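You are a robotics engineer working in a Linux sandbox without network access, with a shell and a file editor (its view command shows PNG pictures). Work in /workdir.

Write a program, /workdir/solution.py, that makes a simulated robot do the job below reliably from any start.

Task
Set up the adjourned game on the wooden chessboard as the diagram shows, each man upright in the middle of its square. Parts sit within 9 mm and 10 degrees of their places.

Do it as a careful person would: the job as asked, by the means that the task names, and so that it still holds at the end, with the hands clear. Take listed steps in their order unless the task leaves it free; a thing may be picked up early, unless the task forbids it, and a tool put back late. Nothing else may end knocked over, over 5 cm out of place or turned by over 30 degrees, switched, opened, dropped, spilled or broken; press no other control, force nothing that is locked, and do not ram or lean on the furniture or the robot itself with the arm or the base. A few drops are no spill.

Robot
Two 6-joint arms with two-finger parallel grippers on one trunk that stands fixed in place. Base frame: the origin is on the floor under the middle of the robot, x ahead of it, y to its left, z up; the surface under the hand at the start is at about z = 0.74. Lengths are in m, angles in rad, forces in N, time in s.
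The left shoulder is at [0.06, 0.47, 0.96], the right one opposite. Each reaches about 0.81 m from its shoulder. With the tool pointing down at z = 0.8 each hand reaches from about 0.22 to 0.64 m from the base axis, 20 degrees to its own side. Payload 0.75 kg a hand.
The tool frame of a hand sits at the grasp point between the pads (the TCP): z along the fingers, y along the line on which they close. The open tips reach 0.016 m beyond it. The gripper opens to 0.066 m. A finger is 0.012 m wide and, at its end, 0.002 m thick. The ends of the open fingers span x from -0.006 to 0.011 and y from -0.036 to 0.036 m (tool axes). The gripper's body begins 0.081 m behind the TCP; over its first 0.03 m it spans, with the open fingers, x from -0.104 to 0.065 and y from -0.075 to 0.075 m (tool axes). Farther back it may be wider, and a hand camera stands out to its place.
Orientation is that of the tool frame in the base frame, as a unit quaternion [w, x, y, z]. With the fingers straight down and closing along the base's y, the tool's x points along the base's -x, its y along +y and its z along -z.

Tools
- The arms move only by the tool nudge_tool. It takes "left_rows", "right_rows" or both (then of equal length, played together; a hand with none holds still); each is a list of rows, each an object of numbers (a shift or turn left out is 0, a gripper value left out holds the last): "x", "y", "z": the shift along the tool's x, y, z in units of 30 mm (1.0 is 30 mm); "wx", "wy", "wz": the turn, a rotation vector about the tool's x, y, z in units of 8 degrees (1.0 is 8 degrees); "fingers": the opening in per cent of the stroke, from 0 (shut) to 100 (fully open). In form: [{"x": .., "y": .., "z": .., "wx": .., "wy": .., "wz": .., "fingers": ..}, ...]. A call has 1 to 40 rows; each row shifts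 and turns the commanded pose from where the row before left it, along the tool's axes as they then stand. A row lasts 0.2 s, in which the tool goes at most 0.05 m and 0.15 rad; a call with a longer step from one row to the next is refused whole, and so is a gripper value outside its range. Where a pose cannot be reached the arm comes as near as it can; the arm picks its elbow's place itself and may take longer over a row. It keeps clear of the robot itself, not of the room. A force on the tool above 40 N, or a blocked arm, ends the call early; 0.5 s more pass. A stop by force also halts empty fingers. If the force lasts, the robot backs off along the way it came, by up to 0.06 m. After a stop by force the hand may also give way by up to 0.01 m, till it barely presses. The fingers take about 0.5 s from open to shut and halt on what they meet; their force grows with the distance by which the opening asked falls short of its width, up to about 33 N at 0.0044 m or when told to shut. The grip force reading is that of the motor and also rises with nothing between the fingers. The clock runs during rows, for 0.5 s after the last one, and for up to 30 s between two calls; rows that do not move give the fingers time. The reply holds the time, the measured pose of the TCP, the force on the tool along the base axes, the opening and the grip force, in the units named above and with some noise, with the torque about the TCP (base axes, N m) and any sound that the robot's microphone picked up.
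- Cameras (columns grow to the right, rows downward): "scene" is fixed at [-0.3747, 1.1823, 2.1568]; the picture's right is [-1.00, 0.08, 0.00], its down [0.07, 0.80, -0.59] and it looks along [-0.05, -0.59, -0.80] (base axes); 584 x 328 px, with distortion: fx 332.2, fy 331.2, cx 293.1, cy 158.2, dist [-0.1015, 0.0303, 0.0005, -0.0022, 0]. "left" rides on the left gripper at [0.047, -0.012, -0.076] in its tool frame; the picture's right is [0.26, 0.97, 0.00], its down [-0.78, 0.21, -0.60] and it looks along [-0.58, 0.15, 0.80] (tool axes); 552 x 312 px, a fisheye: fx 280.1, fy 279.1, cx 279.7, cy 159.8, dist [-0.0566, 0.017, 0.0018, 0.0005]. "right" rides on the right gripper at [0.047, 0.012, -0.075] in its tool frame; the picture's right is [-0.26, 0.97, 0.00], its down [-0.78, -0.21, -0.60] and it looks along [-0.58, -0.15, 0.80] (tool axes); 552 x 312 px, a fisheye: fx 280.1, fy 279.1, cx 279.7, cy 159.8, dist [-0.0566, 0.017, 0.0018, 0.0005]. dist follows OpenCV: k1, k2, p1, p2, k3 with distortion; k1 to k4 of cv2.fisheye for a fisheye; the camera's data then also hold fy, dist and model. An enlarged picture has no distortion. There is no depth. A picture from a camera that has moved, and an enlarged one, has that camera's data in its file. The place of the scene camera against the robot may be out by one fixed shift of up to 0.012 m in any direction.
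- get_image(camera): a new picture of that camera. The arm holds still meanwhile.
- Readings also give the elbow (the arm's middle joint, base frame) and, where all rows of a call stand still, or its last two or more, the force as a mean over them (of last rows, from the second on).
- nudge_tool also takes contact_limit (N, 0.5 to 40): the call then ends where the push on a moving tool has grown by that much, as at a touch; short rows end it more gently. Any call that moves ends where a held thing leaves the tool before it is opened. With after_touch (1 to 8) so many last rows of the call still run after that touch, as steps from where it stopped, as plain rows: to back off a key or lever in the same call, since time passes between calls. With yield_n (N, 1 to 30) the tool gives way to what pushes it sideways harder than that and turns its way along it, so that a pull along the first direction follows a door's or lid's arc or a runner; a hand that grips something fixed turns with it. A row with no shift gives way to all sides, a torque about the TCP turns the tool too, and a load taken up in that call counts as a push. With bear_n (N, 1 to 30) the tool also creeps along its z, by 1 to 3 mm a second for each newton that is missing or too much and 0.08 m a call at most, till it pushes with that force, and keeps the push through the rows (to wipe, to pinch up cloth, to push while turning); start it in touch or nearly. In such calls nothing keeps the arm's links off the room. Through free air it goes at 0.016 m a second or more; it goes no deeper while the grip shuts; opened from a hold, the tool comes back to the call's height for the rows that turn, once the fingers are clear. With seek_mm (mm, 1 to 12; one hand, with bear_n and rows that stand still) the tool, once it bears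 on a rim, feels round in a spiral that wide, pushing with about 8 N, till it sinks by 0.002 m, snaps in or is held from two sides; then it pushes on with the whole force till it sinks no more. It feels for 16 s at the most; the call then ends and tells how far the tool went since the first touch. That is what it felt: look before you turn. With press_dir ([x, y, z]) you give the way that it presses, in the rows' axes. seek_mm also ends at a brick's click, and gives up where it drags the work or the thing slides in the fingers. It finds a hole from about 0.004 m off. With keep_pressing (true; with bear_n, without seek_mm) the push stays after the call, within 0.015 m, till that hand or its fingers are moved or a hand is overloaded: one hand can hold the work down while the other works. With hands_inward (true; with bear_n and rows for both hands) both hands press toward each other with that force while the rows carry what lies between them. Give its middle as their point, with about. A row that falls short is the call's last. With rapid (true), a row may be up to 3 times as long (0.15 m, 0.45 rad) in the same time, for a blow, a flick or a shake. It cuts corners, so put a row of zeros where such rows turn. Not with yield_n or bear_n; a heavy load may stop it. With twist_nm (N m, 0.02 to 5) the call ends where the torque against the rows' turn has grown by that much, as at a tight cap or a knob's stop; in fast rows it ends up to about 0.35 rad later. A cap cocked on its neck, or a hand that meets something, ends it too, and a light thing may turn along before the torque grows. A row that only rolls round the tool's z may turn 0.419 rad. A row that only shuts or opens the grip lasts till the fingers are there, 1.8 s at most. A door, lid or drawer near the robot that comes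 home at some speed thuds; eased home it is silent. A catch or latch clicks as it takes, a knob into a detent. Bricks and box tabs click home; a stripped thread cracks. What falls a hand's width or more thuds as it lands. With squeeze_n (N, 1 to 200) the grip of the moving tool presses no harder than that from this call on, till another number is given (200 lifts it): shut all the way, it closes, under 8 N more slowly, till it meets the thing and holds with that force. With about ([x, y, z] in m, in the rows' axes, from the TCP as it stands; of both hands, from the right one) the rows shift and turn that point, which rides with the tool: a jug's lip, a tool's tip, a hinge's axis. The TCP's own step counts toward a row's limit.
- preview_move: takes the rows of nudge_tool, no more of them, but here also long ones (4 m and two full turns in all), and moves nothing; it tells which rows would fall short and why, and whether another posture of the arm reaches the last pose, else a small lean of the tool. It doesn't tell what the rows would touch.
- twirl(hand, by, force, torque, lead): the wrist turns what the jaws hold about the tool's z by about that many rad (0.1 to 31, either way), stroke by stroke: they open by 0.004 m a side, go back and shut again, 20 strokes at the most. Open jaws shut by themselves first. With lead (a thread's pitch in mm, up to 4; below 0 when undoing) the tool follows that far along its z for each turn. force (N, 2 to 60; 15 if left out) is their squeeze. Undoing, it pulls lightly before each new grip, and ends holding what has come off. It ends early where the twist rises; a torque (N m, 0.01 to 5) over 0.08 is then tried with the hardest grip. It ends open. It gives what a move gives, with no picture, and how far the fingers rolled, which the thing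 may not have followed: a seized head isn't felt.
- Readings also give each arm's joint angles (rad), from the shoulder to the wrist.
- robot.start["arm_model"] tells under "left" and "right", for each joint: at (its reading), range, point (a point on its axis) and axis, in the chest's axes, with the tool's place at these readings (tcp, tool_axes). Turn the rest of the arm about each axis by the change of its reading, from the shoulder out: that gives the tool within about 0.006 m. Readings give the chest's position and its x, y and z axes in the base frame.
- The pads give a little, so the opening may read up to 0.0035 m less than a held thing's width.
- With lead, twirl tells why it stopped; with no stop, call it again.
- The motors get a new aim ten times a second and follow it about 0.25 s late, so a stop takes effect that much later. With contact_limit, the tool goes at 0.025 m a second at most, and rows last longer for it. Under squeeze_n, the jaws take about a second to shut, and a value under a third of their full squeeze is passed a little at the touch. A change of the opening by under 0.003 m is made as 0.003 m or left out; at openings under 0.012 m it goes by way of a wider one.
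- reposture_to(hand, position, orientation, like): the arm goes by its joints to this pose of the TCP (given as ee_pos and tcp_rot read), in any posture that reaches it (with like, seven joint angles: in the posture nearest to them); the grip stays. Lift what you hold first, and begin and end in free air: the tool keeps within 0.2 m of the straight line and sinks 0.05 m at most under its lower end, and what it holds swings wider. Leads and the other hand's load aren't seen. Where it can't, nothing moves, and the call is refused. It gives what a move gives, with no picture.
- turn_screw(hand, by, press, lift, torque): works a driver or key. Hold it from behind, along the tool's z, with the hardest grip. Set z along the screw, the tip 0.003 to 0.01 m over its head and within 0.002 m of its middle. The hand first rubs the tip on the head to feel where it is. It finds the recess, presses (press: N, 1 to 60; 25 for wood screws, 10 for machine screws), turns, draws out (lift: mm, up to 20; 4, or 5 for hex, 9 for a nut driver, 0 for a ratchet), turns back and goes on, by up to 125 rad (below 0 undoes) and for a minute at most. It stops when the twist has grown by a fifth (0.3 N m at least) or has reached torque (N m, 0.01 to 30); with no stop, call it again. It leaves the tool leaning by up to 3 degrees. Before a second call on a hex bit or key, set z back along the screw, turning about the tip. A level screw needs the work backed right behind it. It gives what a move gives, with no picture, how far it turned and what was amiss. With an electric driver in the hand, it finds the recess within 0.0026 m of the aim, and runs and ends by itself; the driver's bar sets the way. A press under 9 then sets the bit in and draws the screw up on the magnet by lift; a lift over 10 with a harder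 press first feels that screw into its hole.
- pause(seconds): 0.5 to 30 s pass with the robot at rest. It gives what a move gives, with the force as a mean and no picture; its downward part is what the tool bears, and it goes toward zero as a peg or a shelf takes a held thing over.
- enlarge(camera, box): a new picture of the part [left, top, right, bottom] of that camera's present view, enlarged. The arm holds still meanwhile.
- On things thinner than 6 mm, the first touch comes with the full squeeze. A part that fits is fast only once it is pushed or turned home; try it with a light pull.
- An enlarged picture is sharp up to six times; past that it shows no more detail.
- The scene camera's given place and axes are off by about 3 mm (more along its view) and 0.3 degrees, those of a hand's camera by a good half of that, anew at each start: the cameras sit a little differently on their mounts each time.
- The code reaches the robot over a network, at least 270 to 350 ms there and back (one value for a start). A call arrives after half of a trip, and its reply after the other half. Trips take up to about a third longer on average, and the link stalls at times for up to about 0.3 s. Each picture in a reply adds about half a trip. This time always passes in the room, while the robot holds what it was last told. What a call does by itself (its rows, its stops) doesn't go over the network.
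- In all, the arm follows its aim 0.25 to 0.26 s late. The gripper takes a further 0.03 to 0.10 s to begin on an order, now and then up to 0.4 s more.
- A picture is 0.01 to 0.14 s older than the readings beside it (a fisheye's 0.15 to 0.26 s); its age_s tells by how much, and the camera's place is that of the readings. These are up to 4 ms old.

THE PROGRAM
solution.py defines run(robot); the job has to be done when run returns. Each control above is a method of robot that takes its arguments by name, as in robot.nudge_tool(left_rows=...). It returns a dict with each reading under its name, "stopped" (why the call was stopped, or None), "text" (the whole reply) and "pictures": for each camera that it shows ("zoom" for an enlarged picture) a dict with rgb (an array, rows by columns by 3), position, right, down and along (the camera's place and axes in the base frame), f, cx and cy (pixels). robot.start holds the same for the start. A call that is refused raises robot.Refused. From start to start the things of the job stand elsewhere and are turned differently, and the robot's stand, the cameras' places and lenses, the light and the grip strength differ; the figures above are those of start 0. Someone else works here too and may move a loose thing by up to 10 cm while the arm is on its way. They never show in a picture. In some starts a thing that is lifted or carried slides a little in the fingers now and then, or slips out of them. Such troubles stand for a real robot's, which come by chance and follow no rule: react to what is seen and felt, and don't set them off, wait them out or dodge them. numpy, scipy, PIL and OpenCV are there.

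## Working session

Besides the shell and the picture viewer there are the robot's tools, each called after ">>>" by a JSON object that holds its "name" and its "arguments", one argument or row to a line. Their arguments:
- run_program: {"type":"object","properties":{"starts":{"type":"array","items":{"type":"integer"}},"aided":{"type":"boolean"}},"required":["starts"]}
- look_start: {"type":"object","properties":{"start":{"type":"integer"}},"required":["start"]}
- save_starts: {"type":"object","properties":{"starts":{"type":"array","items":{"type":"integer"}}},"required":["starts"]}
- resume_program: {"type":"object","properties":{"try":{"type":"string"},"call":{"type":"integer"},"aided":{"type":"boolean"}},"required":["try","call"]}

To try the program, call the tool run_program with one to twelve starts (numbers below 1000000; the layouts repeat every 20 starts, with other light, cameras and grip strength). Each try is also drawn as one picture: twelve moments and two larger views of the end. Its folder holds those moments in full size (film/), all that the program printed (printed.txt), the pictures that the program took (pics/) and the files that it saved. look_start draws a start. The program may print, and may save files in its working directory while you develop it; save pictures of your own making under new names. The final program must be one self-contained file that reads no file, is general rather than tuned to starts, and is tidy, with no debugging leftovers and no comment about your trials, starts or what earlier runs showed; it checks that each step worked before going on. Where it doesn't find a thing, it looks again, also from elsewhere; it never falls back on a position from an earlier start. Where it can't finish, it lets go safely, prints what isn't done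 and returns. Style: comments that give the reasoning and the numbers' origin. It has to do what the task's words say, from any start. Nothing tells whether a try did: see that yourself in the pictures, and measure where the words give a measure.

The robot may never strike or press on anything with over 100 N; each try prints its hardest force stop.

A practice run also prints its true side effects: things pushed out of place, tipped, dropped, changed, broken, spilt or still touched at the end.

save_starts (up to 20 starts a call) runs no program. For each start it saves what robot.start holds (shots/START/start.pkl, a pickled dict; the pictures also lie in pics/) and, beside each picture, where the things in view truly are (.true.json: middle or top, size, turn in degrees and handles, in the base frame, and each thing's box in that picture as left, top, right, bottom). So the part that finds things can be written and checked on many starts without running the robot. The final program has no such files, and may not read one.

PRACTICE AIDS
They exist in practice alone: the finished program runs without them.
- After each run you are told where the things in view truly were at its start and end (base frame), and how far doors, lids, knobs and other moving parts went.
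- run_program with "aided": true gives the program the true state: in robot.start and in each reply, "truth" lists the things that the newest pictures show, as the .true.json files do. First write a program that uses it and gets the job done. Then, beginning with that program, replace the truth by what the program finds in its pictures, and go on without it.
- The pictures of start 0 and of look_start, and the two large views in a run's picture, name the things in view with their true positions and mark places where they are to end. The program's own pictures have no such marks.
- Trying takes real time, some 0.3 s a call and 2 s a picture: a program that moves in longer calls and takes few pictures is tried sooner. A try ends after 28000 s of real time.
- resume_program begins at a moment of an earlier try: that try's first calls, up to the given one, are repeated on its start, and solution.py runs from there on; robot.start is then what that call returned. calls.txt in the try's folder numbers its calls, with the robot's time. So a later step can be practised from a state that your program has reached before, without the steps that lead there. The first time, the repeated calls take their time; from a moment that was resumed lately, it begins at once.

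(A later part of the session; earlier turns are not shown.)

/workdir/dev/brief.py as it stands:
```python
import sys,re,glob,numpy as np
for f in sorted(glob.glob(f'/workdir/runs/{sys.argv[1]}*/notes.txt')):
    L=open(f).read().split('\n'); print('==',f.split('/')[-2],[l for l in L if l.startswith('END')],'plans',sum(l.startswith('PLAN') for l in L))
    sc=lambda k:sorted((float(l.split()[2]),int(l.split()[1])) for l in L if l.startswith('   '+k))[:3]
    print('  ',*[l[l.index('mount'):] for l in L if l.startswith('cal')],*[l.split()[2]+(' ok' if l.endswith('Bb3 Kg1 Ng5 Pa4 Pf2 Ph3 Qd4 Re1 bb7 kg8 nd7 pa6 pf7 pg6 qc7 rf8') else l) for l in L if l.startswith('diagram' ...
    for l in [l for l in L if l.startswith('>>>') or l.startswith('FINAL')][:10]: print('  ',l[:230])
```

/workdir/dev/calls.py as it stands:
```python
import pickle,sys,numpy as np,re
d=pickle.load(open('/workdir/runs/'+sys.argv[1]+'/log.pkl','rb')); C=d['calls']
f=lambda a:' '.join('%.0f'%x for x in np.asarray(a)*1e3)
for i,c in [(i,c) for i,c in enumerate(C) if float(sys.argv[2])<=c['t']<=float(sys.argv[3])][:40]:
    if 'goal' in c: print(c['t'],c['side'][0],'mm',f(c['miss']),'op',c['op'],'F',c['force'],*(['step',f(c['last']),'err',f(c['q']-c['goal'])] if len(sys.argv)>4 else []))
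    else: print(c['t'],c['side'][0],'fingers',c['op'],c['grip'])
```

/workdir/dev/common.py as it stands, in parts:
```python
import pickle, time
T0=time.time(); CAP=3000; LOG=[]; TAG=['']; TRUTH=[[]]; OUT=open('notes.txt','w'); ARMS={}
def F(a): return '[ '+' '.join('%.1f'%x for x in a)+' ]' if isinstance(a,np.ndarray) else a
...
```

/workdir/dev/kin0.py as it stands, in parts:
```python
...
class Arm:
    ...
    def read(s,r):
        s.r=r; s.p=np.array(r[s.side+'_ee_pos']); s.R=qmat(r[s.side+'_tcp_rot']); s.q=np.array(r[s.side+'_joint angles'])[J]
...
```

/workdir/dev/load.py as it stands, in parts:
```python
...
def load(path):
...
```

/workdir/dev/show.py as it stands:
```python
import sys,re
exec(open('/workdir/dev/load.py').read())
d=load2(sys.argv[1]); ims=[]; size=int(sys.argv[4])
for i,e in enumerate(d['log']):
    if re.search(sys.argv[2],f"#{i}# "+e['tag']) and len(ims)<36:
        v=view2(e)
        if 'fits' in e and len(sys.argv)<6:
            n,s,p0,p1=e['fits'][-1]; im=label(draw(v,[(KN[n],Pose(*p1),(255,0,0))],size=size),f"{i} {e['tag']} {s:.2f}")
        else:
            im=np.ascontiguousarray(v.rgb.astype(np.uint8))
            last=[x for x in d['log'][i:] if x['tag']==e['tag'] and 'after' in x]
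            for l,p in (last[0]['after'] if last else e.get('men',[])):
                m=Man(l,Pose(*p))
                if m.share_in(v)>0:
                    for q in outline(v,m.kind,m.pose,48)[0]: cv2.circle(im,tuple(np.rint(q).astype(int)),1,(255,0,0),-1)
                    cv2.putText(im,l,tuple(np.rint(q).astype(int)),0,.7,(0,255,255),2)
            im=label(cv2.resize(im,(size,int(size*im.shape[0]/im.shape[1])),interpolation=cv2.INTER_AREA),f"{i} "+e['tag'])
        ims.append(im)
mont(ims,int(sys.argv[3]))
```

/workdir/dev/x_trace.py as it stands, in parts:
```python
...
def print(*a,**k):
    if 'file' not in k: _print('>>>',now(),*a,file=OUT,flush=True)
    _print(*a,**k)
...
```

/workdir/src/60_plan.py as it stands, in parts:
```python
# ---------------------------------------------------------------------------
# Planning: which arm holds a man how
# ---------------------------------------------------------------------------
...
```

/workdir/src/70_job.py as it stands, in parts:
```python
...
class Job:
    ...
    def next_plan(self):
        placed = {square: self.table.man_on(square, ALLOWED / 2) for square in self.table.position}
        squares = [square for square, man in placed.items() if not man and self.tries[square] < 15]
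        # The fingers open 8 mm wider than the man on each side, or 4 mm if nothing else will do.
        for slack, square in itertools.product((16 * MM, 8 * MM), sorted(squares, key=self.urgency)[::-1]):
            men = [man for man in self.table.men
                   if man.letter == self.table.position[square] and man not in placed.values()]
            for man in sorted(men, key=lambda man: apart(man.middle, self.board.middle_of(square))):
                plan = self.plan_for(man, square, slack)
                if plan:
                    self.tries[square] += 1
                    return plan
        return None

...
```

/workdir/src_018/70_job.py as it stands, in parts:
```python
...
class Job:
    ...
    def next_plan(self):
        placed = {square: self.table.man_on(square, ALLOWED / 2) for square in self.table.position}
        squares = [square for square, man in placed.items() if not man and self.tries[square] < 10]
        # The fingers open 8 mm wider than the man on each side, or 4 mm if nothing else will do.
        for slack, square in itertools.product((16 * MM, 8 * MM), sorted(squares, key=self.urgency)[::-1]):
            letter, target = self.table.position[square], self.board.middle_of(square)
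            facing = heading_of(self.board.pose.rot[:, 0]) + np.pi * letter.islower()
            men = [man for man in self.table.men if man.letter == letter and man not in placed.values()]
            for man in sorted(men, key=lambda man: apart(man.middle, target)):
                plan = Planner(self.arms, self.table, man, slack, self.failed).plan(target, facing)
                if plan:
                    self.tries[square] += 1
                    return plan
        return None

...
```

```bash
cd /workdir && awk '/PLAN 223.7/{f=1} /PLAN 1152/{f=0} f' runs/022_start113/notes.txt | grep -v 'cpu [0-9]*  missing' | cut -c1-170; python3 dev/calls.py 022_start113 246 264; python3 - <<'E'
import pickle
d=pickle.load(open('/workdir/runs/022_start113/log.pkl','rb')); last={}
for i,e in enumerate(d['log'][40:118],40):
    for t in e['truth']:
        if t['name'] in('white wooden queen','white wooden king','white wooden rook'):
            v=(tuple(t['centre']),t['tilt'])
            if last.get(t['name'])!=v: print(i,e['t'],e['side'],t['name'],v); last[t['name']]=v
E
python3 dev/show.py 022_start113 '#(43|44|45|46|47|48|109|110)#' 4 300 full
```

```text
PLAN 223.7 white queen left  effort -2.7 [ 398.5 291.6 745.7 ] to [ -0.5 0.5 ] tilt 0 lean 10 10 twist -2 -7 cpu 2
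   locate 40 0.74 [ 0.5 -0.3 ] | true-est [ -0.3 0.0 0.0 ] tilt 0 z 0.745
   locate 41 0.63 [ 0.0 0.2 ] | true-est [ -0.4 -0.2 0.0 ] tilt 0 z 0.745
   shut 14.5 of 16.4 head at [ 4.1 0.1 3.7 ]
   inhand 42 0.57 op 13.7 head [ 5.2 -0.0 3.0 ] turn [ 0.5 -3.4 -0.0 ] tilt 3 | true-est [ 0.5 -0.2 0.4 ] tilt 4 z 0.831
   inhand 43 0.65 op 13.7 head [ 5.5 -0.0 2.5 ] turn [ -0.1 -0.6 -0.0 ] tilt 1 | true-est [ -0.2 0.1 -0.0 ] tilt 0 z 0.767
   locate 44 0.11 [ 1.5 5.8 ] | true-est [ -7.0 -5.0 61.0 ] tilt 7 z 0.812
>>> 255.9 the white queen is not seen at [ 0.414 -0.004  0.754]; looking again
survey 278.7 pic 48 [ 415.4 -5.0 753.7 ] cpu 10 q:0.59 missing Q n 15
survey 323.9 pic 52 [ 453.1 -22.5 753.7 ] cpu 9 k:0.67 q:0.62 missing Q n 15
survey 423.6 pic 60 [ 453.1 177.5 753.7 ] cpu 18 P:0.83 B:0.81 K:0.80 P:0.80 P:0.72 R:0.78 N:0.65 missing Q n 15
survey 479.4 pic 64 [ 623.1 -22.5 753.7 ] cpu 15 k:0.70 q:0.67 missing Q n 15
survey 529.8 pic 68 [ 453.1 -222.5 753.7 ] cpu 17 p:0.66 p:0.65 k:0.64 b:0.62 n:0.58 p:0.55 r:0.51 missing Q n 15
survey 583.0 pic 72 [ 283.1 177.5 753.7 ] cpu 15 K:0.77 R:0.76 P:0.79 missing Q n 15
survey 633.6 pic 76 [ 283.1 -222.5 753.7 ] cpu 14 p:0.63 b:0.59 missing Q n 15
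survey 683.1 pic 80 [ 623.1 177.5 753.7 ] cpu 13 P:0.82 missing Q n 15
survey 730.0 pic 84 [ 623.1 -222.5 753.7 ] cpu 18 k:0.67 p:0.65 r:0.55 n:0.55 missing Q n 15
survey 780.0 pic 88 [ 453.1 377.5 753.7 ] cpu 16 R:0.75 P:0.74 B:0.72 P:0.68 P:0.68 N:0.57 missing Q n 15
survey 829.6 pic 92 [ 283.1 377.5 753.7 ] cpu 15 R:0.68 K:0.66 missing Q n 15
survey 880.7 pic 96 [ 453.1 -422.5 753.7 ] cpu 17 p:0.65 p:0.56 missing Q n 15
survey 930.0 pic 100 [ 623.1 377.5 753.7 ] cpu 17 P:0.78 missing Q n 15
survey 1029.5 pic 108 [ 623.1 -422.5 753.7 ] cpu 14 p:0.61 missing Q n 15
PLAN 1029.5 white king left  effort -1.8 [ 349.0 234.7 745.7 ] to [ -3.5 -2.5 ] tilt 0 lean 20 20 twist -51 -7 cpu 3
   locate 109 0.53 [ 1.0 -1.0 ] | true-est [ -1.1 0.5 0.1 ] tilt 0 z 0.745
   locate 110 0.08 [ -0.5 -0.4 ] | true-est [ -0.9 -50.5 -22.9 ] tilt 110 z 0.727
>>> 1074.1 the white king is not seen at [0.35  0.234 0.746]; looking again
survey 1092.6 pic 114 [ 350.4 231.7 753.7 ] cpu 19 P:0.82 B:0.80 Q:0.76 N:0.70 R:0.72 missing K n 15
survey 1092.6 pic 114 [ 350.4 231.7 753.7 ] cpu 31 K_:0.44 missing  n 16
PLAN 1092.6 white queen left  effort -2.5 [ 339.4 264.0 745.7 ] to [ -0.5 0.5 ] tilt 0 lean 10 10 twist -38 -7 cpu 2
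   locate 115 0.75 [ 0.4 -0.5 ] | true-est [ -1.1 0.6 0.0 ] tilt 0 z 0.745
   locate 116 0.62 [ -0.3 -0.1 ] | true-est [ -0.7 0.7 0.0 ] tilt 0 z 0.745
   shut 14.7 of 16.4 head at [ 3.1 -0.3 4.0 ]
   inhand 117 0.57 op 14.7 head [ 4.0 -0.4 3.0 ] turn [ 0.5 -0.4 -0.0 ] tilt 1 | true-est [ 0.3 -0.2 -0.8 ] tilt 1 z 0.83
   inhand 118 0.64 op 14.7 head [ 3.6 -0.0 3.3 ] turn [ -0.1 0.1 -0.0 ] tilt 0 | true-est [ 0.3 0.2 -0.6 ] tilt 0 z 0.765
   locate 119 0.70 [ -0.3 0.5 ] | true-est [ 0.3 0.5 0.0 ] tilt 0 z 0.753
248.6 l mm -0 1 1 op 0.0137 F [-2.4, 3.0, -0.9]
250.9 l mm -1 1 0 op 0.0137 F [-3.6, 4.2, -0.9]
252.6 l mm 1 -1 1 op 0.0137 F [2.5, -4.7, -0.2]
253.9 l fingers 0.0325 0.1
255.9 l mm 2 -3 1 op 0.0325 F [5.0, -5.9, 0.7]
257.6 l fingers 0.0325 0.0
262.1 l mm 1 2 -1 op 0.0325 F [-0.3, 0.7, -0.3]
40 234.5 left white wooden king ((0.353, 0.234, 0.778), 0)
40 234.5 left white wooden queen ((0.403, 0.291, 0.774), 0)
40 234.5 left white wooden rook ((0.346, 0.286, 0.765), 0)
42 245.4 left white wooden queen ((0.415, -0.007, 0.862), 4)
43 248.6 left white wooden queen ((0.417, -0.003, 0.797), 0)
44 255.9 left white wooden queen ((0.41, -0.009, 0.843), 7)
45 267.9 right white wooden queen ((0.331, 0.485, 0.994), 2)
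47 275.0 right white wooden queen ((0.331, 0.485, 0.995), 2)
49 314.6 right white wooden queen ((0.331, 0.485, 0.995), 3)
57 412.2 left white wooden queen ((0.465, 0.266, 0.876), 6)
58 415.9 left white wooden queen ((0.394, 0.243, 0.878), 6)
59 419.9 left white wooden queen ((0.368, 0.169, 0.878), 6)
60 423.6 left white wooden queen ((0.406, 0.102, 0.878), 6)
61 462.2 right white wooden queen ((0.329, 0.466, 0.995), 3)
63 475.3 left white wooden queen ((0.546, 0.092, 0.871), 20)
64 479.4 left white wooden queen ((0.484, -0.011, 0.871), 20)
65 518.2 right white wooden queen ((0.329, 0.468, 0.997), 3)
69 571.5 left white wooden queen ((0.318, 0.266, 0.879), 6)
70 575.2 left white wooden queen ((0.243, 0.258, 0.878), 6)
71 579.3 left white wooden queen ((0.198, 0.195, 0.878), 6)
72 583.0 left white wooden queen ((0.216, 0.123, 0.878), 6)
73 622.0 right white wooden queen ((0.328, 0.468, 0.996), 3)
74 625.7 right white wooden queen ((0.328, 0.468, 0.997), 3)
77 674.0 left white wooden queen ((0.574, 0.252, 0.878), 6)
78 676.7 left white wooden queen ((0.553, 0.23, 0.88), 6)
79 680.4 left white wooden queen ((0.539, 0.151, 0.879), 7)
80 683.1 left white wooden queen ((0.55, 0.124, 0.879), 6)
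81 721.0 right white wooden queen ((0.328, 0.467, 0.995), 4)
85 767.9 left white wooden queen ((0.429, 0.464, 0.877), 7)
86 771.7 left white wooden queen ((0.375, 0.41, 0.879), 7)
87 776.1 left white wooden queen ((0.376, 0.335, 0.878), 6)
88 780.0 left white wooden queen ((0.439, 0.288, 0.877), 6)
89 817.5 left white wooden queen ((0.273, 0.468, 0.879), 7)
90 821.8 left white wooden queen ((0.232, 0.399, 0.896), 11)
91 825.2 left white wooden queen ((0.237, 0.348, 0.896), 11)
92 829.6 left white wooden queen ((0.256, 0.292, 0.879), 7)
93 868.9 right white wooden queen ((0.329, 0.467, 0.994), 4)
95 876.9 right white wooden queen ((0.329, 0.467, 0.995), 4)
97 918.7 left white wooden queen ((0.594, 0.462, 0.88), 6)
98 922.2 left white wooden queen ((0.542, 0.403, 0.878), 7)
99 926.2 left white wooden queen ((0.551, 0.327, 0.879), 7)
100 930.0 left white wooden queen ((0.615, 0.286, 0.881), 7)
101 969.0 right white wooden queen ((0.331, 0.467, 0.994), 5)
102 973.4 right white wooden queen ((0.33, 0.467, 0.994), 5)
107 1025.9 right white wooden queen ((0.33, 0.467, 0.994), 4)
109 1070.3 left white wooden queen ((0.344, 0.253, 0.83), 20)
110 1074.1 left white wooden king ((0.353, 0.183, 0.755), 110)
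110 1074.1 left white wooden queen ((0.343, 0.264, 0.774), 0)
110 1074.1 left white wooden rook ((0.345, 0.296, 0.765), 0)
117 1142.2 left white wooden queen ((0.416, -0.004, 0.859), 1)
```

View /workdir/out/a.png

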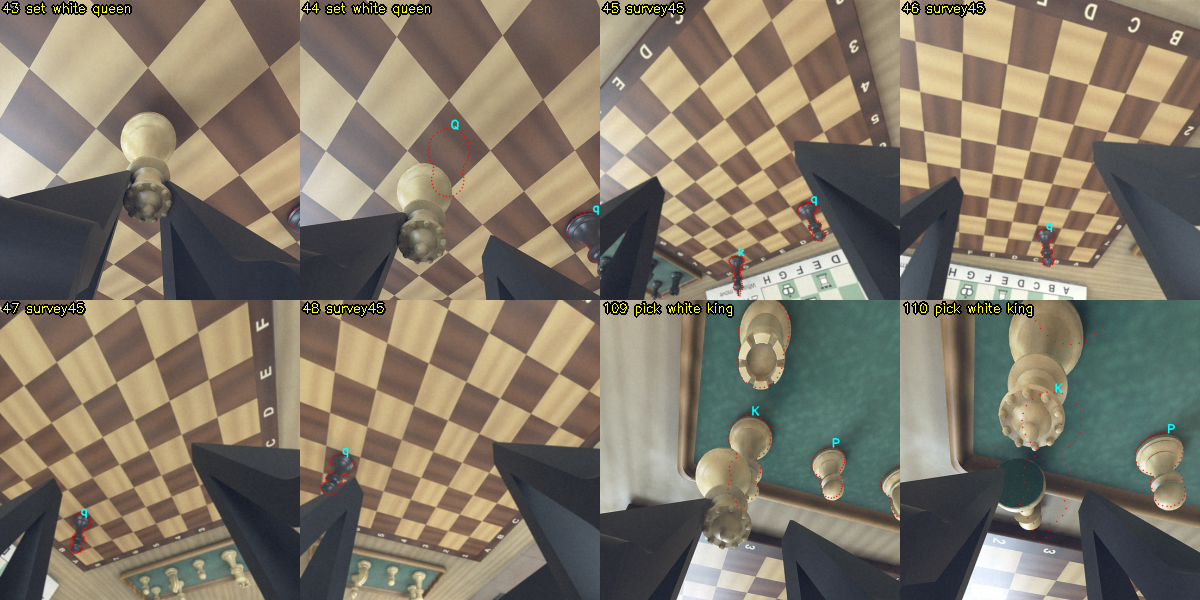

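```bash
cd /workdir && python3 - <<'E'
import re
full=open('runs/020_start113/solution.py').read()
full=full[:full.index('import pickle, time')]
a=full.index('# ---------------------------------------------------------------------------\n# Planning: which arm')
b=full.index('# ---------------------------------------------------------------------------\n# Getting about')
c=full.index('# ---------------------------------------------------------------------------\n# Moving one man')
open('src/60_plan.py','w').write(full[a:b]); open('src/70_job.py','w').write(full[c:].replace('self.tries[square] < 10','self.tries[square] < 15'))
E
dev/build.sh; diff solution.py runs/020_start113/solution.py | head -8; dev/build.sh dev/x_trace.py; sed -i 's/CAP=3000/CAP=5000/' dev/common.py; dev/build.sh dev/x_trace.py
```

```text
1818c1818
<         squares = [square for square, man in placed.items() if not man and self.tries[square] < 15]
---
>         squares = [square for square, man in placed.items() if not man and self.tries[square] < 10]
1880a1881,1980
> import pickle, time
> T0=time.time(); CAP=3000; LOG=[]; TAG=['']; TRUTH=[[]]; OUT=open('notes.txt','w'); ARMS={}
> def F(a): return '[ '+' '.join('%.1f'%x for x in a)+' ]' if isinstance(a,np.ndarray) else a
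```

>>> {"name": "run_program", "arguments": {
  "starts": [204,205,206,207,208,209,210,211]
}}

```text
start 204: the program ran to its end; ended at 833 s after 380 calls; force stops 0; side effects: none; picture: runs/023_start204/film.png
truly, at the start (base frame, m): wooden chessboard middle [0.348, -0.059, 0.746], turned -91.0 degrees; white wooden king middle [0.284, 0.208, 0.778], turned -109.0 degrees; white wooden queen middle [0.335, 0.264, 0.774], turned 113.0 degrees; white wooden rook middle [0.278, 0.259, 0.765], turned -76.0 degrees; white wooden bishop middle [0.397, 0.258, 0.77], turned -144.0 degrees; white wooden knight middle [0.393, 0.207, 0.767], turned 37.0 degrees; white wooden pawn middle [0.339, 0.206, 0.762], turned 115.0 degrees; white wooden pawn middle [0.449, 0.205, 0.762], turned -141.0 degrees; black wooden king middle [0.328, -0.348, 0.778], turned 180.0 degrees; black wooden queen middle [0.437, -0.356, 0.774], turned 11.0 degrees; black wooden rook middle [0.499, -0.307, 0.765], turned -131.0 degrees; black wooden bishop middle [0.388, -0.3, 0.77], turned -137.0 degrees; black wooden knight middle [0.438, -0.307, 0.767], turned 84.0 degrees; black wooden pawn middle [0.379, -0.356, 0.762], turned -94.0 degrees; black wooden pawn middle [0.49, -0.361, 0.762], turned -156.0 degrees; black wooden pawn middle [0.327, -0.299, 0.762], turned 165.0 degrees
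truly, at the end (base frame, m): wooden chessboard middle [0.348, -0.059, 0.746], turned -91.0 degrees; white wooden king middle [0.213, -0.154, 0.786], turned 177.0 degrees; white wooden queen middle [0.329, -0.04, 0.782], turned 98.0 degrees; white wooden rook middle [0.213, -0.073, 0.773], turned -129.0 degrees; white wooden bishop middle [0.291, 0.037, 0.778], turned -174.0 degrees; white wooden knight middle [0.366, -0.156, 0.775], turned -60.0 degrees; white wooden pawn middle [0.289, -0.19, 0.77], turned 63.0 degrees; white wooden pawn middle [0.252, -0.117, 0.77], turned -154.0 degrees; white wooden pawn middle [0.331, 0.073, 0.77], turned 171.0 degrees; black wooden king middle [0.478, -0.157, 0.786], turned -150.0 degrees; black wooden queen middle [0.443, -0.005, 0.782], turned -4.0 degrees; black wooden rook middle [0.479, -0.119, 0.773], turned -116.0 degrees; black wooden bishop middle [0.444, 0.035, 0.778], turned -138.0 degrees; black wooden knight middle [0.442, -0.041, 0.775], turned 90.0 degrees; black wooden pawn middle [0.44, -0.118, 0.77], turned -124.0 degrees; black wooden pawn middle [0.405, 0.072, 0.77], turned -170.0 degrees
the left arm can't reach [ 0.221 -0.087  0.861]; looking again
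the left arm can't reach [ 0.221 -0.087  0.861]

start 205: the program did not end by itself; ended at 837 s after 416 calls; force stops 0; side effects: none; picture: runs/023_start205/film.png
truly, at the start (base frame, m): wooden chessboard middle [0.372, -0.105, 0.746], turned -93.0 degrees; white wooden king middle [0.294, 0.164, 0.778], turned -102.0 degrees; white wooden queen middle [0.338, 0.225, 0.774], turned 119.0 degrees; white wooden rook middle [0.282, 0.214, 0.765], turned -69.0 degrees; white wooden bishop middle [0.4, 0.226, 0.77], turned -138.0 degrees; white wooden knight middle [0.402, 0.176, 0.767], turned 43.0 degrees; white wooden pawn middle [0.349, 0.168, 0.762], turned 121.0 degrees; black wooden king middle [0.284, -0.416, 0.778], turned -178.0 degrees; black wooden queen middle [0.393, -0.42, 0.774], turned 13.0 degrees; black wooden rook middle [0.453, -0.369, 0.765], turned -129.0 degrees; black wooden bishop middle [0.342, -0.365, 0.77], turned -135.0 degrees; black wooden knight middle [0.392, -0.37, 0.767], turned 86.0 degrees; black wooden pawn middle [0.335, -0.422, 0.762], turned -92.0 degrees; black wooden pawn middle [0.446, -0.422, 0.762], turned -154.0 degrees; black wooden pawn middle [0.281, -0.367, 0.762], turned 167.0 degrees; black chessmen tray middle [0.366, -0.394, 0.747], turned -92.0 degrees
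truly, at the end (base frame, m): wooden chessboard middle [0.372, -0.105, 0.746], turned -93.0 degrees; white wooden king middle [0.233, -0.192, 0.786], turned -72.0 degrees; white wooden queen middle [0.353, -0.085, 0.782], turned 60.0 degrees; white wooden rook middle [0.237, -0.117, 0.773], turned 171.0 degrees; white wooden bishop middle [0.321, -0.008, 0.778], turned -168.0 degrees; white wooden knight middle [0.385, -0.203, 0.775], turned 0.0 degrees; white wooden pawn middle [0.307, -0.236, 0.77], turned 91.0 degrees; white wooden pawn middle [0.275, -0.159, 0.77], turned -134.0 degrees; white wooden pawn middle [0.359, 0.028, 0.77], turned -167.0 degrees; black wooden king middle [0.498, -0.21, 0.786], turned -133.0 degrees; black wooden queen middle [0.469, -0.055, 0.782], turned 43.0 degrees; black wooden rook middle [0.5, -0.171, 0.773], turned -83.0 degrees; black wooden bishop middle [0.473, -0.018, 0.778], turned -45.0 degrees; black wooden knight middle [0.466, -0.094, 0.775], turned 90.0 degrees; black wooden pawn middle [0.463, -0.167, 0.77], turned -93.0 degrees; black wooden pawn middle [0.424, -0.203, 0.77], turned -124.0 degrees

start 206: the program ran to its end; ended at 1004 s after 423 calls; force stops 0; side effects: none; picture: runs/023_start206/film.png
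truly, at the start (base frame, m): wooden chessboard middle [0.374, -0.058, 0.746], turned -86.0 degrees; white wooden king middle [0.299, 0.207, 0.778], turned -104.0 degrees; white wooden queen middle [0.345, 0.266, 0.774], turned 117.0 degrees; white wooden rook middle [0.289, 0.257, 0.765], turned -71.0 degrees; white wooden bishop middle [0.407, 0.266, 0.77], turned -140.0 degrees; white wooden knight middle [0.408, 0.215, 0.767], turned 41.0 degrees; white wooden pawn middle [0.354, 0.209, 0.762], turned 120.0 degrees; white wooden pawn middle [0.464, 0.217, 0.762], turned -136.0 degrees; black wooden king middle [0.315, -0.389, 0.778], turned -175.0 degrees; black wooden queen middle [0.424, -0.387, 0.774], turned 16.0 degrees; black wooden rook middle [0.481, -0.333, 0.765], turned -126.0 degrees; black wooden bishop middle [0.371, -0.335, 0.77], turned -132.0 degrees; black wooden knight middle [0.421, -0.338, 0.767], turned 89.0 degrees; black wooden pawn middle [0.367, -0.392, 0.762], turned -89.0 degrees; black wooden pawn middle [0.478, -0.387, 0.762], turned -151.0 degrees; black wooden pawn middle [0.31, -0.339, 0.762], turned 170.0 degrees
truly, at the end (base frame, m): wooden chessboard middle [0.374, -0.058, 0.746], turned -86.0 degrees; white wooden king middle [0.25, -0.163, 0.786], turned 148.0 degrees; white wooden queen middle [0.354, -0.041, 0.782], turned 73.0 degrees; white wooden rook middle [0.243, -0.088, 0.773], turned -160.0 degrees; white wooden bishop middle [0.31, 0.032, 0.778], turned -167.0 degrees; white wooden knight middle [0.402, -0.152, 0.775], turned 15.0 degrees; white wooden pawn middle [0.284, -0.121, 0.77], turned 134.0 degrees; white wooden pawn middle [0.327, -0.196, 0.77], turned 179.0 degrees; white wooden pawn middle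 [0.346, 0.073, 0.77], turned 176.0 degrees; black wooden king middle [0.512, -0.144, 0.786], turned -131.0 degrees; black wooden queen middle [0.463, 0.006, 0.782], turned 90.0 degrees; black wooden rook middle [0.511, -0.107, 0.773], turned -111.0 degrees; black wooden bishop middle [0.462, 0.044, 0.778], turned -12.0 degrees; black wooden knight middle [0.468, -0.033, 0.775], turned 75.0 degrees; black wooden pawn middle [0.422, 0.079, 0.77], turned -119.0 degrees; black wooden pawn middle [0.472, -0.109, 0.77], turned -151.0 degrees
the white pawn is not seen at [0.352 0.212 0.745]; looking again

start 207: the program ran to its end; ended at 889 s after 402 calls; force stops 0; side effects: none; picture: runs/023_start207/film.png
truly, at the start (base frame, m): wooden chessboard middle [0.438, 0.004, 0.746], turned -90.0 degrees; white wooden king middle [0.349, 0.271, 0.778], turned -110.0 degrees; white wooden queen middle [0.401, 0.326, 0.774], turned 112.0 degrees; white wooden rook middle [0.344, 0.322, 0.765], turned -77.0 degrees; white wooden bishop middle [0.462, 0.319, 0.77], turned -145.0 degrees; white wooden knight middle [0.458, 0.268, 0.767], turned 35.0 degrees; white wooden pawn middle [0.404, 0.268, 0.762], turned 114.0 degrees; white wooden pawn middle [0.514, 0.265, 0.762], turned -142.0 degrees; black wooden king middle [0.345, -0.314, 0.778], turned 180.0 degrees; black wooden queen middle [0.453, -0.322, 0.774], turned 11.0 degrees; black wooden rook middle [0.515, -0.274, 0.765], turned -131.0 degrees; black wooden bishop middle [0.405, -0.266, 0.77], turned -137.0 degrees; black wooden knight middle [0.455, -0.273, 0.767], turned 83.0 degrees; black wooden pawn middle [0.396, -0.322, 0.762], turned -94.0 degrees; black wooden pawn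 middle [0.507, -0.327, 0.762], turned -156.0 degrees; black wooden pawn middle [0.344, -0.265, 0.762], turned 165.0 degrees
truly, at the end (base frame, m): wooden chessboard middle [0.438, 0.004, 0.746], turned -90.0 degrees; white wooden king middle [0.306, -0.094, 0.786], turned 160.0 degrees; white wooden queen middle [0.418, 0.023, 0.782], turned 82.0 degrees; white wooden rook middle [0.305, -0.017, 0.773], turned -92.0 degrees; white wooden bishop middle [0.379, 0.098, 0.778], turned -176.0 degrees; white wooden knight middle [0.459, -0.092, 0.775], turned -45.0 degrees; white wooden pawn middle [0.383, -0.131, 0.77], turned 142.0 degrees; white wooden pawn middle [0.344, -0.055, 0.77], turned -156.0 degrees; white wooden pawn middle [0.417, 0.136, 0.77], turned 172.0 degrees; black wooden king middle [0.57, -0.09, 0.786], turned -105.0 degrees; black wooden queen middle [0.53, 0.06, 0.782], turned 71.0 degrees; black wooden rook middle [0.57, -0.053, 0.773], turned -146.0 degrees; black wooden bishop middle [0.531, 0.1, 0.778], turned -122.0 degrees; black wooden knight middle [0.534, 0.024, 0.775], turned 44.0 degrees; black wooden pawn middle [0.494, 0.137, 0.77], turned -51.0 degrees; black wooden pawn middle [0.532, -0.054, 0.77], turned -125.0 degrees

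start 208: the program ran to its end; ended at 828 s after 387 calls; force stops 0; side effects: none; picture: runs/023_start208/film.png
truly, at the start (base frame, m): wooden chessboard middle [0.423, -0.111, 0.746], turned -91.0 degrees; white wooden king middle [0.335, 0.118, 0.778], turned -107.0 degrees; white wooden queen middle [0.383, 0.176, 0.774], turned 115.0 degrees; white wooden rook middle [0.327, 0.169, 0.765], turned -74.0 degrees; white wooden bishop middle [0.445, 0.172, 0.77], turned -143.0 degrees; white wooden knight middle [0.443, 0.121, 0.767], turned 38.0 degrees; white wooden pawn middle [0.389, 0.118, 0.762], turned 117.0 degrees; white wooden pawn middle [0.5, 0.121, 0.762], turned -139.0 degrees; white wooden pawn middle [0.495, 0.172, 0.762], turned -156.0 degrees; black wooden king middle [0.368, -0.404, 0.778], turned 175.0 degrees; black wooden queen middle [0.476, -0.42, 0.774], turned 6.0 degrees; black wooden rook middle [0.541, -0.376, 0.765], turned -135.0 degrees; black wooden bishop middle [0.432, -0.36, 0.77], turned -142.0 degrees; black wooden knight middle [0.481, -0.37, 0.767], turned 79.0 degrees; black wooden pawn middle [0.419, -0.416, 0.762], turned -98.0 degrees; black wooden pawn middle [0.529, -0.428, 0.762], turned -160.0 degrees
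truly, at the end (base frame, m): wooden chessboard middle [0.423, -0.111, 0.746], turned -91.0 degrees; white wooden king middle [0.29, -0.205, 0.786], turned -167.0 degrees; white wooden queen middle [0.406, -0.093, 0.782], turned 54.0 degrees; white wooden rook middle [0.29, -0.131, 0.773], turned -150.0 degrees; white wooden bishop middle [0.367, -0.015, 0.778], turned -164.0 degrees; white wooden knight middle [0.44, -0.207, 0.775], turned 0.0 degrees; white wooden pawn middle [0.366, -0.245, 0.77], turned 132.0 degrees; white wooden pawn middle [0.328, -0.165, 0.77], turned -125.0 degrees; white wooden pawn middle [0.406, 0.022, 0.77], turned -170.0 degrees; black wooden king middle [0.554, -0.21, 0.786], turned -140.0 degrees; black wooden queen middle [0.518, -0.056, 0.782], turned 21.0 degrees; black wooden rook middle [0.554, -0.171, 0.773], turned -120.0 degrees; black wooden bishop middle [0.519, -0.019, 0.778], turned -66.0 degrees; black wooden knight middle [0.518, -0.095, 0.775], turned 90.0 degrees; black wooden pawn middle [0.478, -0.209, 0.77], turned -83.0 degrees; black wooden pawn middle [0.518, -0.17, 0.77], turned -161.0 degrees

start 209: the program ran to its end; ended at 936 s after 431 calls; force stops 0; side effects: none; picture: runs/023_start209/film.png
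truly, at the start (base frame, m): wooden chessboard middle [0.358, -0.009, 0.746], turned -92.0 degrees; white wooden king middle [0.288, 0.277, 0.778], turned -124.0 degrees; white wooden queen middle [0.351, 0.319, 0.774], turned 98.0 degrees; white wooden rook middle [0.296, 0.328, 0.765], turned -90.0 degrees; white wooden bishop middle [0.409, 0.297, 0.77], turned -159.0 degrees; white wooden knight middle [0.393, 0.249, 0.767], turned 22.0 degrees; white wooden pawn middle [0.341, 0.261, 0.762], turned 100.0 degrees; white wooden pawn middle [0.447, 0.233, 0.762], turned -155.0 degrees; white wooden pawn middle [0.458, 0.283, 0.762], turned -173.0 degrees; black wooden king middle [0.289, -0.315, 0.778], turned -171.0 degrees; black wooden queen middle [0.398, -0.306, 0.774], turned 20.0 degrees; black wooden rook middle [0.451, -0.248, 0.765], turned -122.0 degrees; black wooden bishop middle [0.341, -0.258, 0.77], turned -128.0 degrees; black wooden knight middle [0.391, -0.257, 0.767], turned 93.0 degrees; black wooden pawn middle [0.341, -0.315, 0.762], turned -85.0 degrees; black wooden pawn middle [0.451, -0.302, 0.762], turned -147.0 degrees
truly, at the end (base frame, m): wooden chessboard middle [0.358, -0.009, 0.746], turned -92.0 degrees; white wooden king middle [0.222, -0.1, 0.786], turned 146.0 degrees; white wooden queen middle [0.34, 0.01, 0.782], turned 68.0 degrees; white wooden rook middle [0.224, -0.025, 0.773], turned -121.0 degrees; white wooden bishop middle [0.304, 0.087, 0.778], turned 170.0 degrees; white wooden knight middle [0.374, -0.106, 0.775], turned 15.0 degrees; white wooden pawn middle [0.261, -0.062, 0.77], turned 84.0 degrees; white wooden pawn middle [0.296, -0.14, 0.77], turned -155.0 degrees; white wooden pawn middle [0.342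, 0.125, 0.77], turned 142.0 degrees; black wooden king middle [0.486, -0.109, 0.786], turned -140.0 degrees; black wooden queen middle [0.453, 0.045, 0.782], turned 5.0 degrees; black wooden rook middle [0.489, -0.068, 0.773], turned -106.0 degrees; black wooden bishop middle [0.454, 0.083, 0.778], turned -130.0 degrees; black wooden knight middle [0.454, 0.007, 0.775], turned 75.0 degrees; black wooden pawn middle [0.418, 0.122, 0.77], turned -128.0 degrees; black wooden pawn middle [0.412, -0.105, 0.77], turned -132.0 degrees

start 210: the program ran to its end; ended at 1052 s after 486 calls; force stops 0; side effects: none; picture: runs/023_start210/film.png
truly, at the start (base frame, m): wooden chessboard middle [0.535, -0.056, 0.746], turned -88.0 degrees; white wooden king middle [0.455, 0.184, 0.778], turned -102.0 degrees; white wooden queen middle [0.498, 0.246, 0.774], turned 120.0 degrees; white wooden rook middle [0.443, 0.234, 0.765], turned -69.0 degrees; white wooden bishop middle [0.56, 0.248, 0.77], turned -137.0 degrees; white wooden knight middle [0.563, 0.197, 0.767], turned 44.0 degrees; white wooden pawn middle [0.51, 0.189, 0.762], turned 122.0 degrees; white wooden pawn middle [0.619, 0.202, 0.762], turned -134.0 degrees; white wooden pawn middle [0.61, 0.252, 0.762], turned -151.0 degrees; black wooden king middle [0.462, -0.398, 0.778], turned -170.0 degrees; black wooden queen middle [0.571, -0.386, 0.774], turned 21.0 degrees; black wooden rook middle [0.623, -0.327, 0.765], turned -121.0 degrees; black wooden bishop middle [0.513, -0.339, 0.77], turned -127.0 degrees; black wooden knight middle [0.563, -0.337, 0.767], turned 94.0 degrees; black wooden pawn middle [0.514, -0.397, 0.762], turned -84.0 degrees; black wooden pawn middle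 [0.624, -0.381, 0.762], turned -146.0 degrees
truly, at the end (base frame, m): wooden chessboard middle [0.535, -0.056, 0.746], turned -88.0 degrees; white wooden king middle [0.405, -0.156, 0.786], turned -133.0 degrees; white wooden queen middle [0.514, -0.037, 0.782], turned 150.0 degrees; white wooden rook middle [0.403, -0.081, 0.773], turned -130.0 degrees; white wooden bishop middle [0.473, 0.039, 0.778], turned -151.0 degrees; white wooden knight middle [0.558, -0.151, 0.775], turned 0.0 degrees; white wooden pawn middle [0.512, 0.076, 0.77], turned 107.0 degrees; white wooden pawn middle [0.482, -0.191, 0.77], turned -163.0 degrees; white wooden pawn middle [0.443, -0.115, 0.77], turned 179.0 degrees; black wooden king middle [0.669, -0.148, 0.786], turned -92.0 degrees; black wooden queen middle [0.627, 0.003, 0.782], turned 22.0 degrees; black wooden rook middle [0.667, -0.109, 0.773], turned -60.0 degrees; black wooden bishop middle [0.629, 0.04, 0.778], turned -94.0 degrees; black wooden knight middle [0.626, -0.035, 0.775], turned 44.0 degrees; black wooden pawn middle [0.595, -0.15, 0.77], turned -15.0 degrees; black wooden pawn middle [0.629, -0.111, 0.77], turned -100.0 degrees
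the left arm didn't get there (stopped in row 4 (left hand): the held thing left the tool; the commanded pose is now the measured one); looking again

start 211: the program ran to its end; ended at 958 s after 439 calls; force stops 0; side effects: none; picture: runs/023_start211/film.png
truly, at the start (base frame, m): wooden chessboard middle [0.451, -0.005, 0.746], turned -91.0 degrees; white wooden king middle [0.38, 0.273, 0.778], turned -114.0 degrees; white wooden queen middle [0.435, 0.324, 0.774], turned 108.0 degrees; white wooden rook middle [0.378, 0.325, 0.765], turned -81.0 degrees; white wooden bishop middle [0.496, 0.313, 0.77], turned -149.0 degrees; white wooden knight middle [0.488, 0.263, 0.767], turned 32.0 degrees; white wooden pawn middle [0.434, 0.266, 0.762], turned 110.0 degrees; white wooden pawn middle [0.544, 0.256, 0.762], turned -146.0 degrees; white wooden pawn middle [0.546, 0.307, 0.762], turned -163.0 degrees; black wooden king middle [0.406, -0.292, 0.778], turned -176.0 degrees; black wooden queen middle [0.515, -0.293, 0.774], turned 15.0 degrees; black wooden rook middle [0.573, -0.24, 0.765], turned -127.0 degrees; black wooden bishop middle [0.463, -0.24, 0.77], turned -133.0 degrees; black wooden knight middle [0.513, -0.243, 0.767], turned 88.0 degrees; black wooden pawn middle [0.458, -0.297, 0.762], turned -90.0 degrees; black wooden pawn middle [0.569, -0.294, 0.762], turned -152.0 degrees
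truly, at the end (base frame, m): wooden chessboard middle [0.451, -0.005, 0.746], turned -91.0 degrees; white wooden king middle [0.317, -0.098, 0.786], turned -100.0 degrees; white wooden queen middle [0.434, 0.014, 0.782], turned 92.0 degrees; white wooden rook middle [0.317, -0.02, 0.773], turned -96.0 degrees; white wooden bishop middle [0.396, 0.092, 0.778], turned -179.0 degrees; white wooden knight middle [0.469, -0.101, 0.775], turned 0.0 degrees; white wooden pawn middle [0.393, -0.138, 0.77], turned 140.0 degrees; white wooden pawn middle [0.356, -0.061, 0.77], turned -175.0 degrees; white wooden pawn middle [0.436, 0.128, 0.77], turned 168.0 degrees; black wooden king middle [0.582, -0.104, 0.786], turned -104.0 degrees; black wooden queen middle [0.545, 0.048, 0.782], turned 15.0 degrees; black wooden bishop middle [0.548, 0.088, 0.778], turned -118.0 degrees; black wooden knight middle [0.548, 0.013, 0.775], turned 61.0 degrees; black wooden pawn middle [0.506, -0.101, 0.77], turned -75.0 degrees; black wooden pawn middle [0.512, 0.127, 0.77], turned -90.0 degrees; black wooden pawn middle [0.545, -0.065, 0.77], turned -159.0 degrees
```

```bash
cd /workdir; python3 dev/brief.py 023
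```

```text
== 023_start204 ['END 833.2 real 1676 cpu 226 130 pics 250 calls'] plans 17
   mount [ 1.8 0.7 -2.9 ] 8 mount [ 0.9 -0.8 -0.2 ] 8 4 ok locate [(0.51, 108), (0.53, 41), (0.54, 90)] inhand [(0.45, 106), (0.46, 72), (0.46, 73)] survey ['0.66', '0.57', '0.48', '0.56', '0.44', '0.46']
   >>> 429.4 the left arm can't reach [ 0.221 -0.087  0.861]; looking again
   >>> 430.4 the left arm can't reach [ 0.221 -0.087  0.861]
   FINAL Pa4:1.3 pa6:2.1 Bb3:0.7 bb7:0.8 qc7:1.0 Qd4:0.3 nd7:0.8 Re1:2.8 Pf2:2.6 pf7:1.7 rf8:1.8 Kg1:2.1 Ng5:1.9 pg6:1.1 kg8:1.0 Ph3:1.0
== 023_start205 [] plans 18
   mount [ 0.4 -0.4 0.3 ] 8 mount [ -1.4 0.1 -1.1 ] 8 4 ok locate [(0.51, 91), (0.51, 106), (0.56, 61)] inhand [(0.46, 112), (0.52, 103), (0.52, 113)] survey ['0.65', '0.58']
== 023_start206 ['END 1003.4 real 1854 cpu 255 142 pics 281 calls'] plans 19
   mount [ -0.4 -0.8 1.5 ] 8 mount [ -1.1 0.1 1.2 ] 8 4 ok locate [(0.11, 81), (0.39, 112), (0.5, 36)] inhand [(0.23, 118), (0.31, 119), (0.39, 48)] survey ['0.70', '0.52', '0.66', '0.48', '0.53', '0.54', '0.59']
   >>> 507.2 the white pawn is not seen at [0.352 0.212 0.745]; looking again
   FINAL Pa4:0.9 pa6:1.4 Bb3:0.8 bb7:1.0 qc7:1.3 Qd4:0.9 nd7:0.8 Re1:1.6 Pf2:1.5 pf7:0.6 rf8:2.3 Kg1:1.9 Ng5:2.1 pg6:0.5 kg8:1.3 Ph3:1.1
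== 023_start207 ['END 888.8 real 1746 cpu 241 136 pics 266 calls'] plans 18
   mount [ -1.8 0.1 2.6 ] 8 mount [ 1.0 0.1 -0.5 ] 8 4 ok locate [(0.49, 31), (0.49, 91), (0.53, 34)] inhand [(0.5, 38), (0.5, 112), (0.52, 33)] survey ['0.70', '0.60', '0.54', '0.55', '0.52', '0.53']
   FINAL Pa4:1.3 pa6:0.5 Bb3:1.3 bb7:1.5 qc7:2.4 Qd4:0.8 nd7:1.3 Re1:1.0 Pf2:1.5 pf7:1.4 rf8:1.2 Kg1:2.0 Ng5:1.9 pg6:1.1 kg8:1.5 Ph3:1.8
== 023_start208 ['END 827.8 real 1650 cpu 211 131 pics 256 calls'] plans 17
   mount [ 0.8 0.7 -1.4 ] 8 mount [ -1.8 1.7 0.8 ] 8 4 ok locate [(0.45, 86), (0.46, 101), (0.51, 81)] inhand [(0.52, 87), (0.54, 93), (0.55, 98)] survey ['0.65', '0.58', '0.53', '0.58', '0.54', '0.60']
   FINAL Pa4:0.3 pa6:0.6 Bb3:0.8 bb7:1.2 qc7:1.1 Qd4:1.8 nd7:1.2 Re1:2.1 Pf2:2.5 pf7:0.7 rf8:1.4 Kg1:0.7 Ng5:1.2 pg6:2.0 kg8:2.0 Ph3:1.8
== 023_start209 ['END 936.0 real 1776 cpu 238 141 pics 290 calls'] plans 19
   mount [ -1.3 0.1 -2.0 ] 8 mount [ 0.9 -1.2 -1.3 ] 8 4 ok locate [(0.43, 56), (0.47, 31), (0.49, 30)] inhand [(0.45, 93), (0.49, 58), (0.51, 117)] survey ['0.68', '0.57', '0.49', '0.54', '0.42', '0.49']
   FINAL Pa4:0.7 pa6:1.2 Bb3:0.8 bb7:0.9 qc7:0.9 Qd4:1.6 nd7:0.9 Re1:1.8 Pf2:0.9 pf7:2.2 rf8:1.6 Kg1:0.7 Ng5:1.6 pg6:0.4 kg8:2.7 Ph3:0.5
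== 023_start210 ['END 1051.7 real 1904 cpu 266 158 pics 328 calls'] plans 22
   mount [ -0.3 0.0 1.3 ] 8 mount [ 1.8 -1.1 -3.8 ] 8 4 ok locate [(0.48, 54), (0.52, 46), (0.54, 31)] inhand [(0.48, 58), (0.48, 82), (0.49, 32)] survey ['0.65', '0.56', '0.52', '0.49', '0.52', '0.54', '0.58']
   >>> 536.9 the left arm didn't get there (stopped in row 4 (left hand): the held thing left the tool; the commanded pose is now the measured one); looking again
   FINAL Pa4:1.0 pa6:1.1 Bb3:2.7 bb7:3.1 qc7:1.7 Qd4:1.0 nd7:3.4 Re1:1.5 Pf2:1.5 pf7:2.6 rf8:2.4 Kg1:0.3 Ng5:0.8 pg6:1.2 kg8:2.2 Ph3:0.3
== 023_start211 ['END 957.8 real 1876 cpu 236 141 pics 298 calls'] plans 19
   mount [ 0.7 1.4 1.0 ] 8 mount [ 0.7 -1.3 -2.2 ] 8 4 ok locate [(0.47, 91), (0.48, 31), (0.51, 36)] inhand [(0.52, 117), (0.53, 118), (0.54, 93)] survey ['0.70', '0.53', '0.57', '0.48', '0.56', '0.60']
   FINAL Pa4:0.6 pa6:1.1 Bb3:0.6 bb7:0.7 qc7:3.3 Qd4:1.5 nd7:1.8 Re1:1.3 Pf2:1.7 pf7:0.3 rf8:1.2 Kg1:1.6 Ng5:0.7 pg6:0.7 kg8:1.6 Ph3:2.5
```

```bash
cd /workdir && ls -la runs/023_start205; cat runs/023_start205/printed.txt | tail -20; tail -4 runs/023_start205/calls.txt; tail -5 runs/023_start205/notes.txt | cut -c1-200; ls runs/023_start205/pics | tail -4; free -m; cat /sys/fs/cgroup/memory.max /sys/fs/cgroup/memory.peak /sys/fs/cgroup/memory.events 2>/dev/null; df -h /workdir | tail -1; dmesg 2>/dev/null | tail -3; echo; grep -B8 -A3 '>>> 429' runs/023_start204/notes.txt | cut -c1-200;  python3 dev/calls.py 023_start204 415 436 1; grep -B5 -A9 'inhand 118' runs/023_start206/notes.txt | cut -c1-200
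```

```text
total 1592
drwxr-xr-x  4 agent agent    4096 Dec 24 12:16 .
drwxr-xr-x 63 agent agent    4096 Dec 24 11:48 ..
-rw-r--r--  1 agent agent    8998 Jan  1  1970 calls.txt
drwxr-xr-x  2 agent agent    4096 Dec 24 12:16 film
-rw-r--r--  1 agent agent 1480959 Jan  1  1970 film.png
-rw-r--r--  1 agent agent    7925 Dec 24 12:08 notes.txt
drwxr-xr-x  2 agent agent   12288 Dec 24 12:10 pics
-rw-r--r--  1 agent agent       0 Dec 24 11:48 printed.txt
-rw-r--r--  1 agent agent   99490 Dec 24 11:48 solution.py
413 832.8 s nudge_tool
414 833.1 s enlarge
415 836.4 s nudge_tool
416 836.7 s enlarge
   locate 116 0.67 [ -0.3 -0.1 ] 
   shut 12.0 of 12.4 head at [ 5.1 -0.6 12.2 ]
   inhand 117 0.65 op 12.0 head [ 5.5 -0.3 11.4 ] turn [ -0.6 -0.9 0.0 ] tilt 1 
   inhand 118 0.54 op 12.0 head [ 4.6 0.4 11.4 ] turn [ 1.0 1.2 -0.0 ] tilt 2 
   locate 119 0.58 [ 1.2 -1.1 ] 
462_zoom.json
462_zoom.png
464_zoom.json
464_zoom.png
               total        used        free      shared  buff/cache   available
Mem:            3984         362        3493          13         361        3621
Swap:              0           0           0
/dev/vda        252G  7.6G   74G  10% /

   inhand 68 0.67 op 14.4 head [ 2.4 -0.5 11.9 ] turn [ 0.1 -0.2 0.0 ] tilt 0 
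   locate 69 0.79 [ -0.6 -0.6 ] 
PLAN 393.8 white rook left  effort 0.3 [ 284.9 258.7 745.7 ] to [ -3.5 -0.5 ] tilt 0 lean -0 -0 twist -2 -16 cpu 1
   locate 70 0.66 [ 0.3 -0.5 ] 
   locate 71 0.65 [ 0.1 0.3 ] 
   shut 17.3 of 18.4 head at [ 2.4 -0.3 11.4 ]
   inhand 72 0.46 op 17.1 head [ 3.1 0.1 11.2 ] turn [ -0.5 0.4 0.0 ] tilt 1 
   inhand 73 0.46 op 17.1 head [ 5.8 0.1 11.3 ] turn [ -0.0 -5.2 -0.0 ] tilt 5 
>>> 429.4 the left arm can't reach [ 0.221 -0.087  0.861]; looking again
>>> 430.4 the left arm can't reach [ 0.221 -0.087  0.861]
PLAN 430.4 white queen left  effort 0.3 [ 341.5 263.1 745.7 ] to [ -0.5 0.5 ] tilt 0 lean 10 10 twist -9 2 cpu 1
   locate 74 0.66 [ 0.3 -0.0 ] 
416.8 l mm -2 1 2 op 0.0171 F [-2.6, 8.6, -1.4] step 24 95 -180 -0 48 -21 err 4 -7 6 -2 3 -1
420.1 l mm 1 -0 1 op 0.0171 F [1.1, -4.7, -0.8] step -1 15 16 2 -34 -1 err -1 -1 -1 -4 -1 -1
422.7 l mm 0 1 -1 op 0.0171 F [-2.9, 8.0, 0.0] step 4 52 -90 -7 66 5 err -1 2 2 -1 2 2
424.1 l mm 1 0 -2 op 0.0169 F [2.8, -10.8, -0.2] step 1 -2 -2 1 -2 -2 err -1 1 6 -2 -7 -0
425.6 l mm -0 1 -1 op 0.0169 F [0.3, 1.1, -0.3] step 1 -1 -6 2 7 0 err -1 0 2 1 3 2
427.3 l mm -0 1 2 op 0.0169 F [-2.6, 8.7, -0.9] step 0 3 2 -1 -8 -1 err -1 -7 8 2 0 -1
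429.4 l fingers 0.034 0.0
430.4 l fingers 0.034 0.1
   locate 115 0.71 [ 2.2 -0.4 ] 
PLAN 774.7 white king left  effort 2.3 [ 297.1 209.1 744.8 ] to [ -3.5 -2.5 ] tilt 0 lean 30 30 twist 48 -32 cpu 1
   locate 116 0.70 [ 0.6 0.2 ] 
   locate 117 0.59 [ 0.2 0.1 ] 
   shut 14.3 of 16.0 head at [ 2.2 -0.3 10.9 ]
   inhand 118 0.23 op 14.3 head [ 2.2 -0.3 10.9 ] turn [ 0.0 0.0 0.0 ] tilt 0 
   inhand 119 0.31 op 14.3 head [ 2.2 -0.3 10.9 ] turn [ 0.0 0.0 0.0 ] tilt 0 
   locate 120 0.64 [ 2.0 -0.6 ] 
PLAN 820.3 white bishop left  effort 0.1 [ 404.3 269.3 744.8 ] to [ -1.5 2.5 ] tilt 0 lean -0 -0 twist 0 0 cpu 2
   locate 121 0.80 [ 0.4 -0.7 ] 
   locate 122 0.73 [ -0.3 0.4 ] 
   shut 12.0 of 12.4 head at [ 3.9 0.1 11.5 ]
   inhand 123 0.60 op 12.0 head [ 4.2 0.3 12.6 ] turn [ 0.2 0.0 0.0 ] tilt 0 
   inhand 124 0.59 op 12.0 head [ 3.8 0.5 13.3 ] turn [ -0.1 0.1 0.0 ] tilt 0 
   locate 125 0.61 [ 0.1 -0.9 ] 
```

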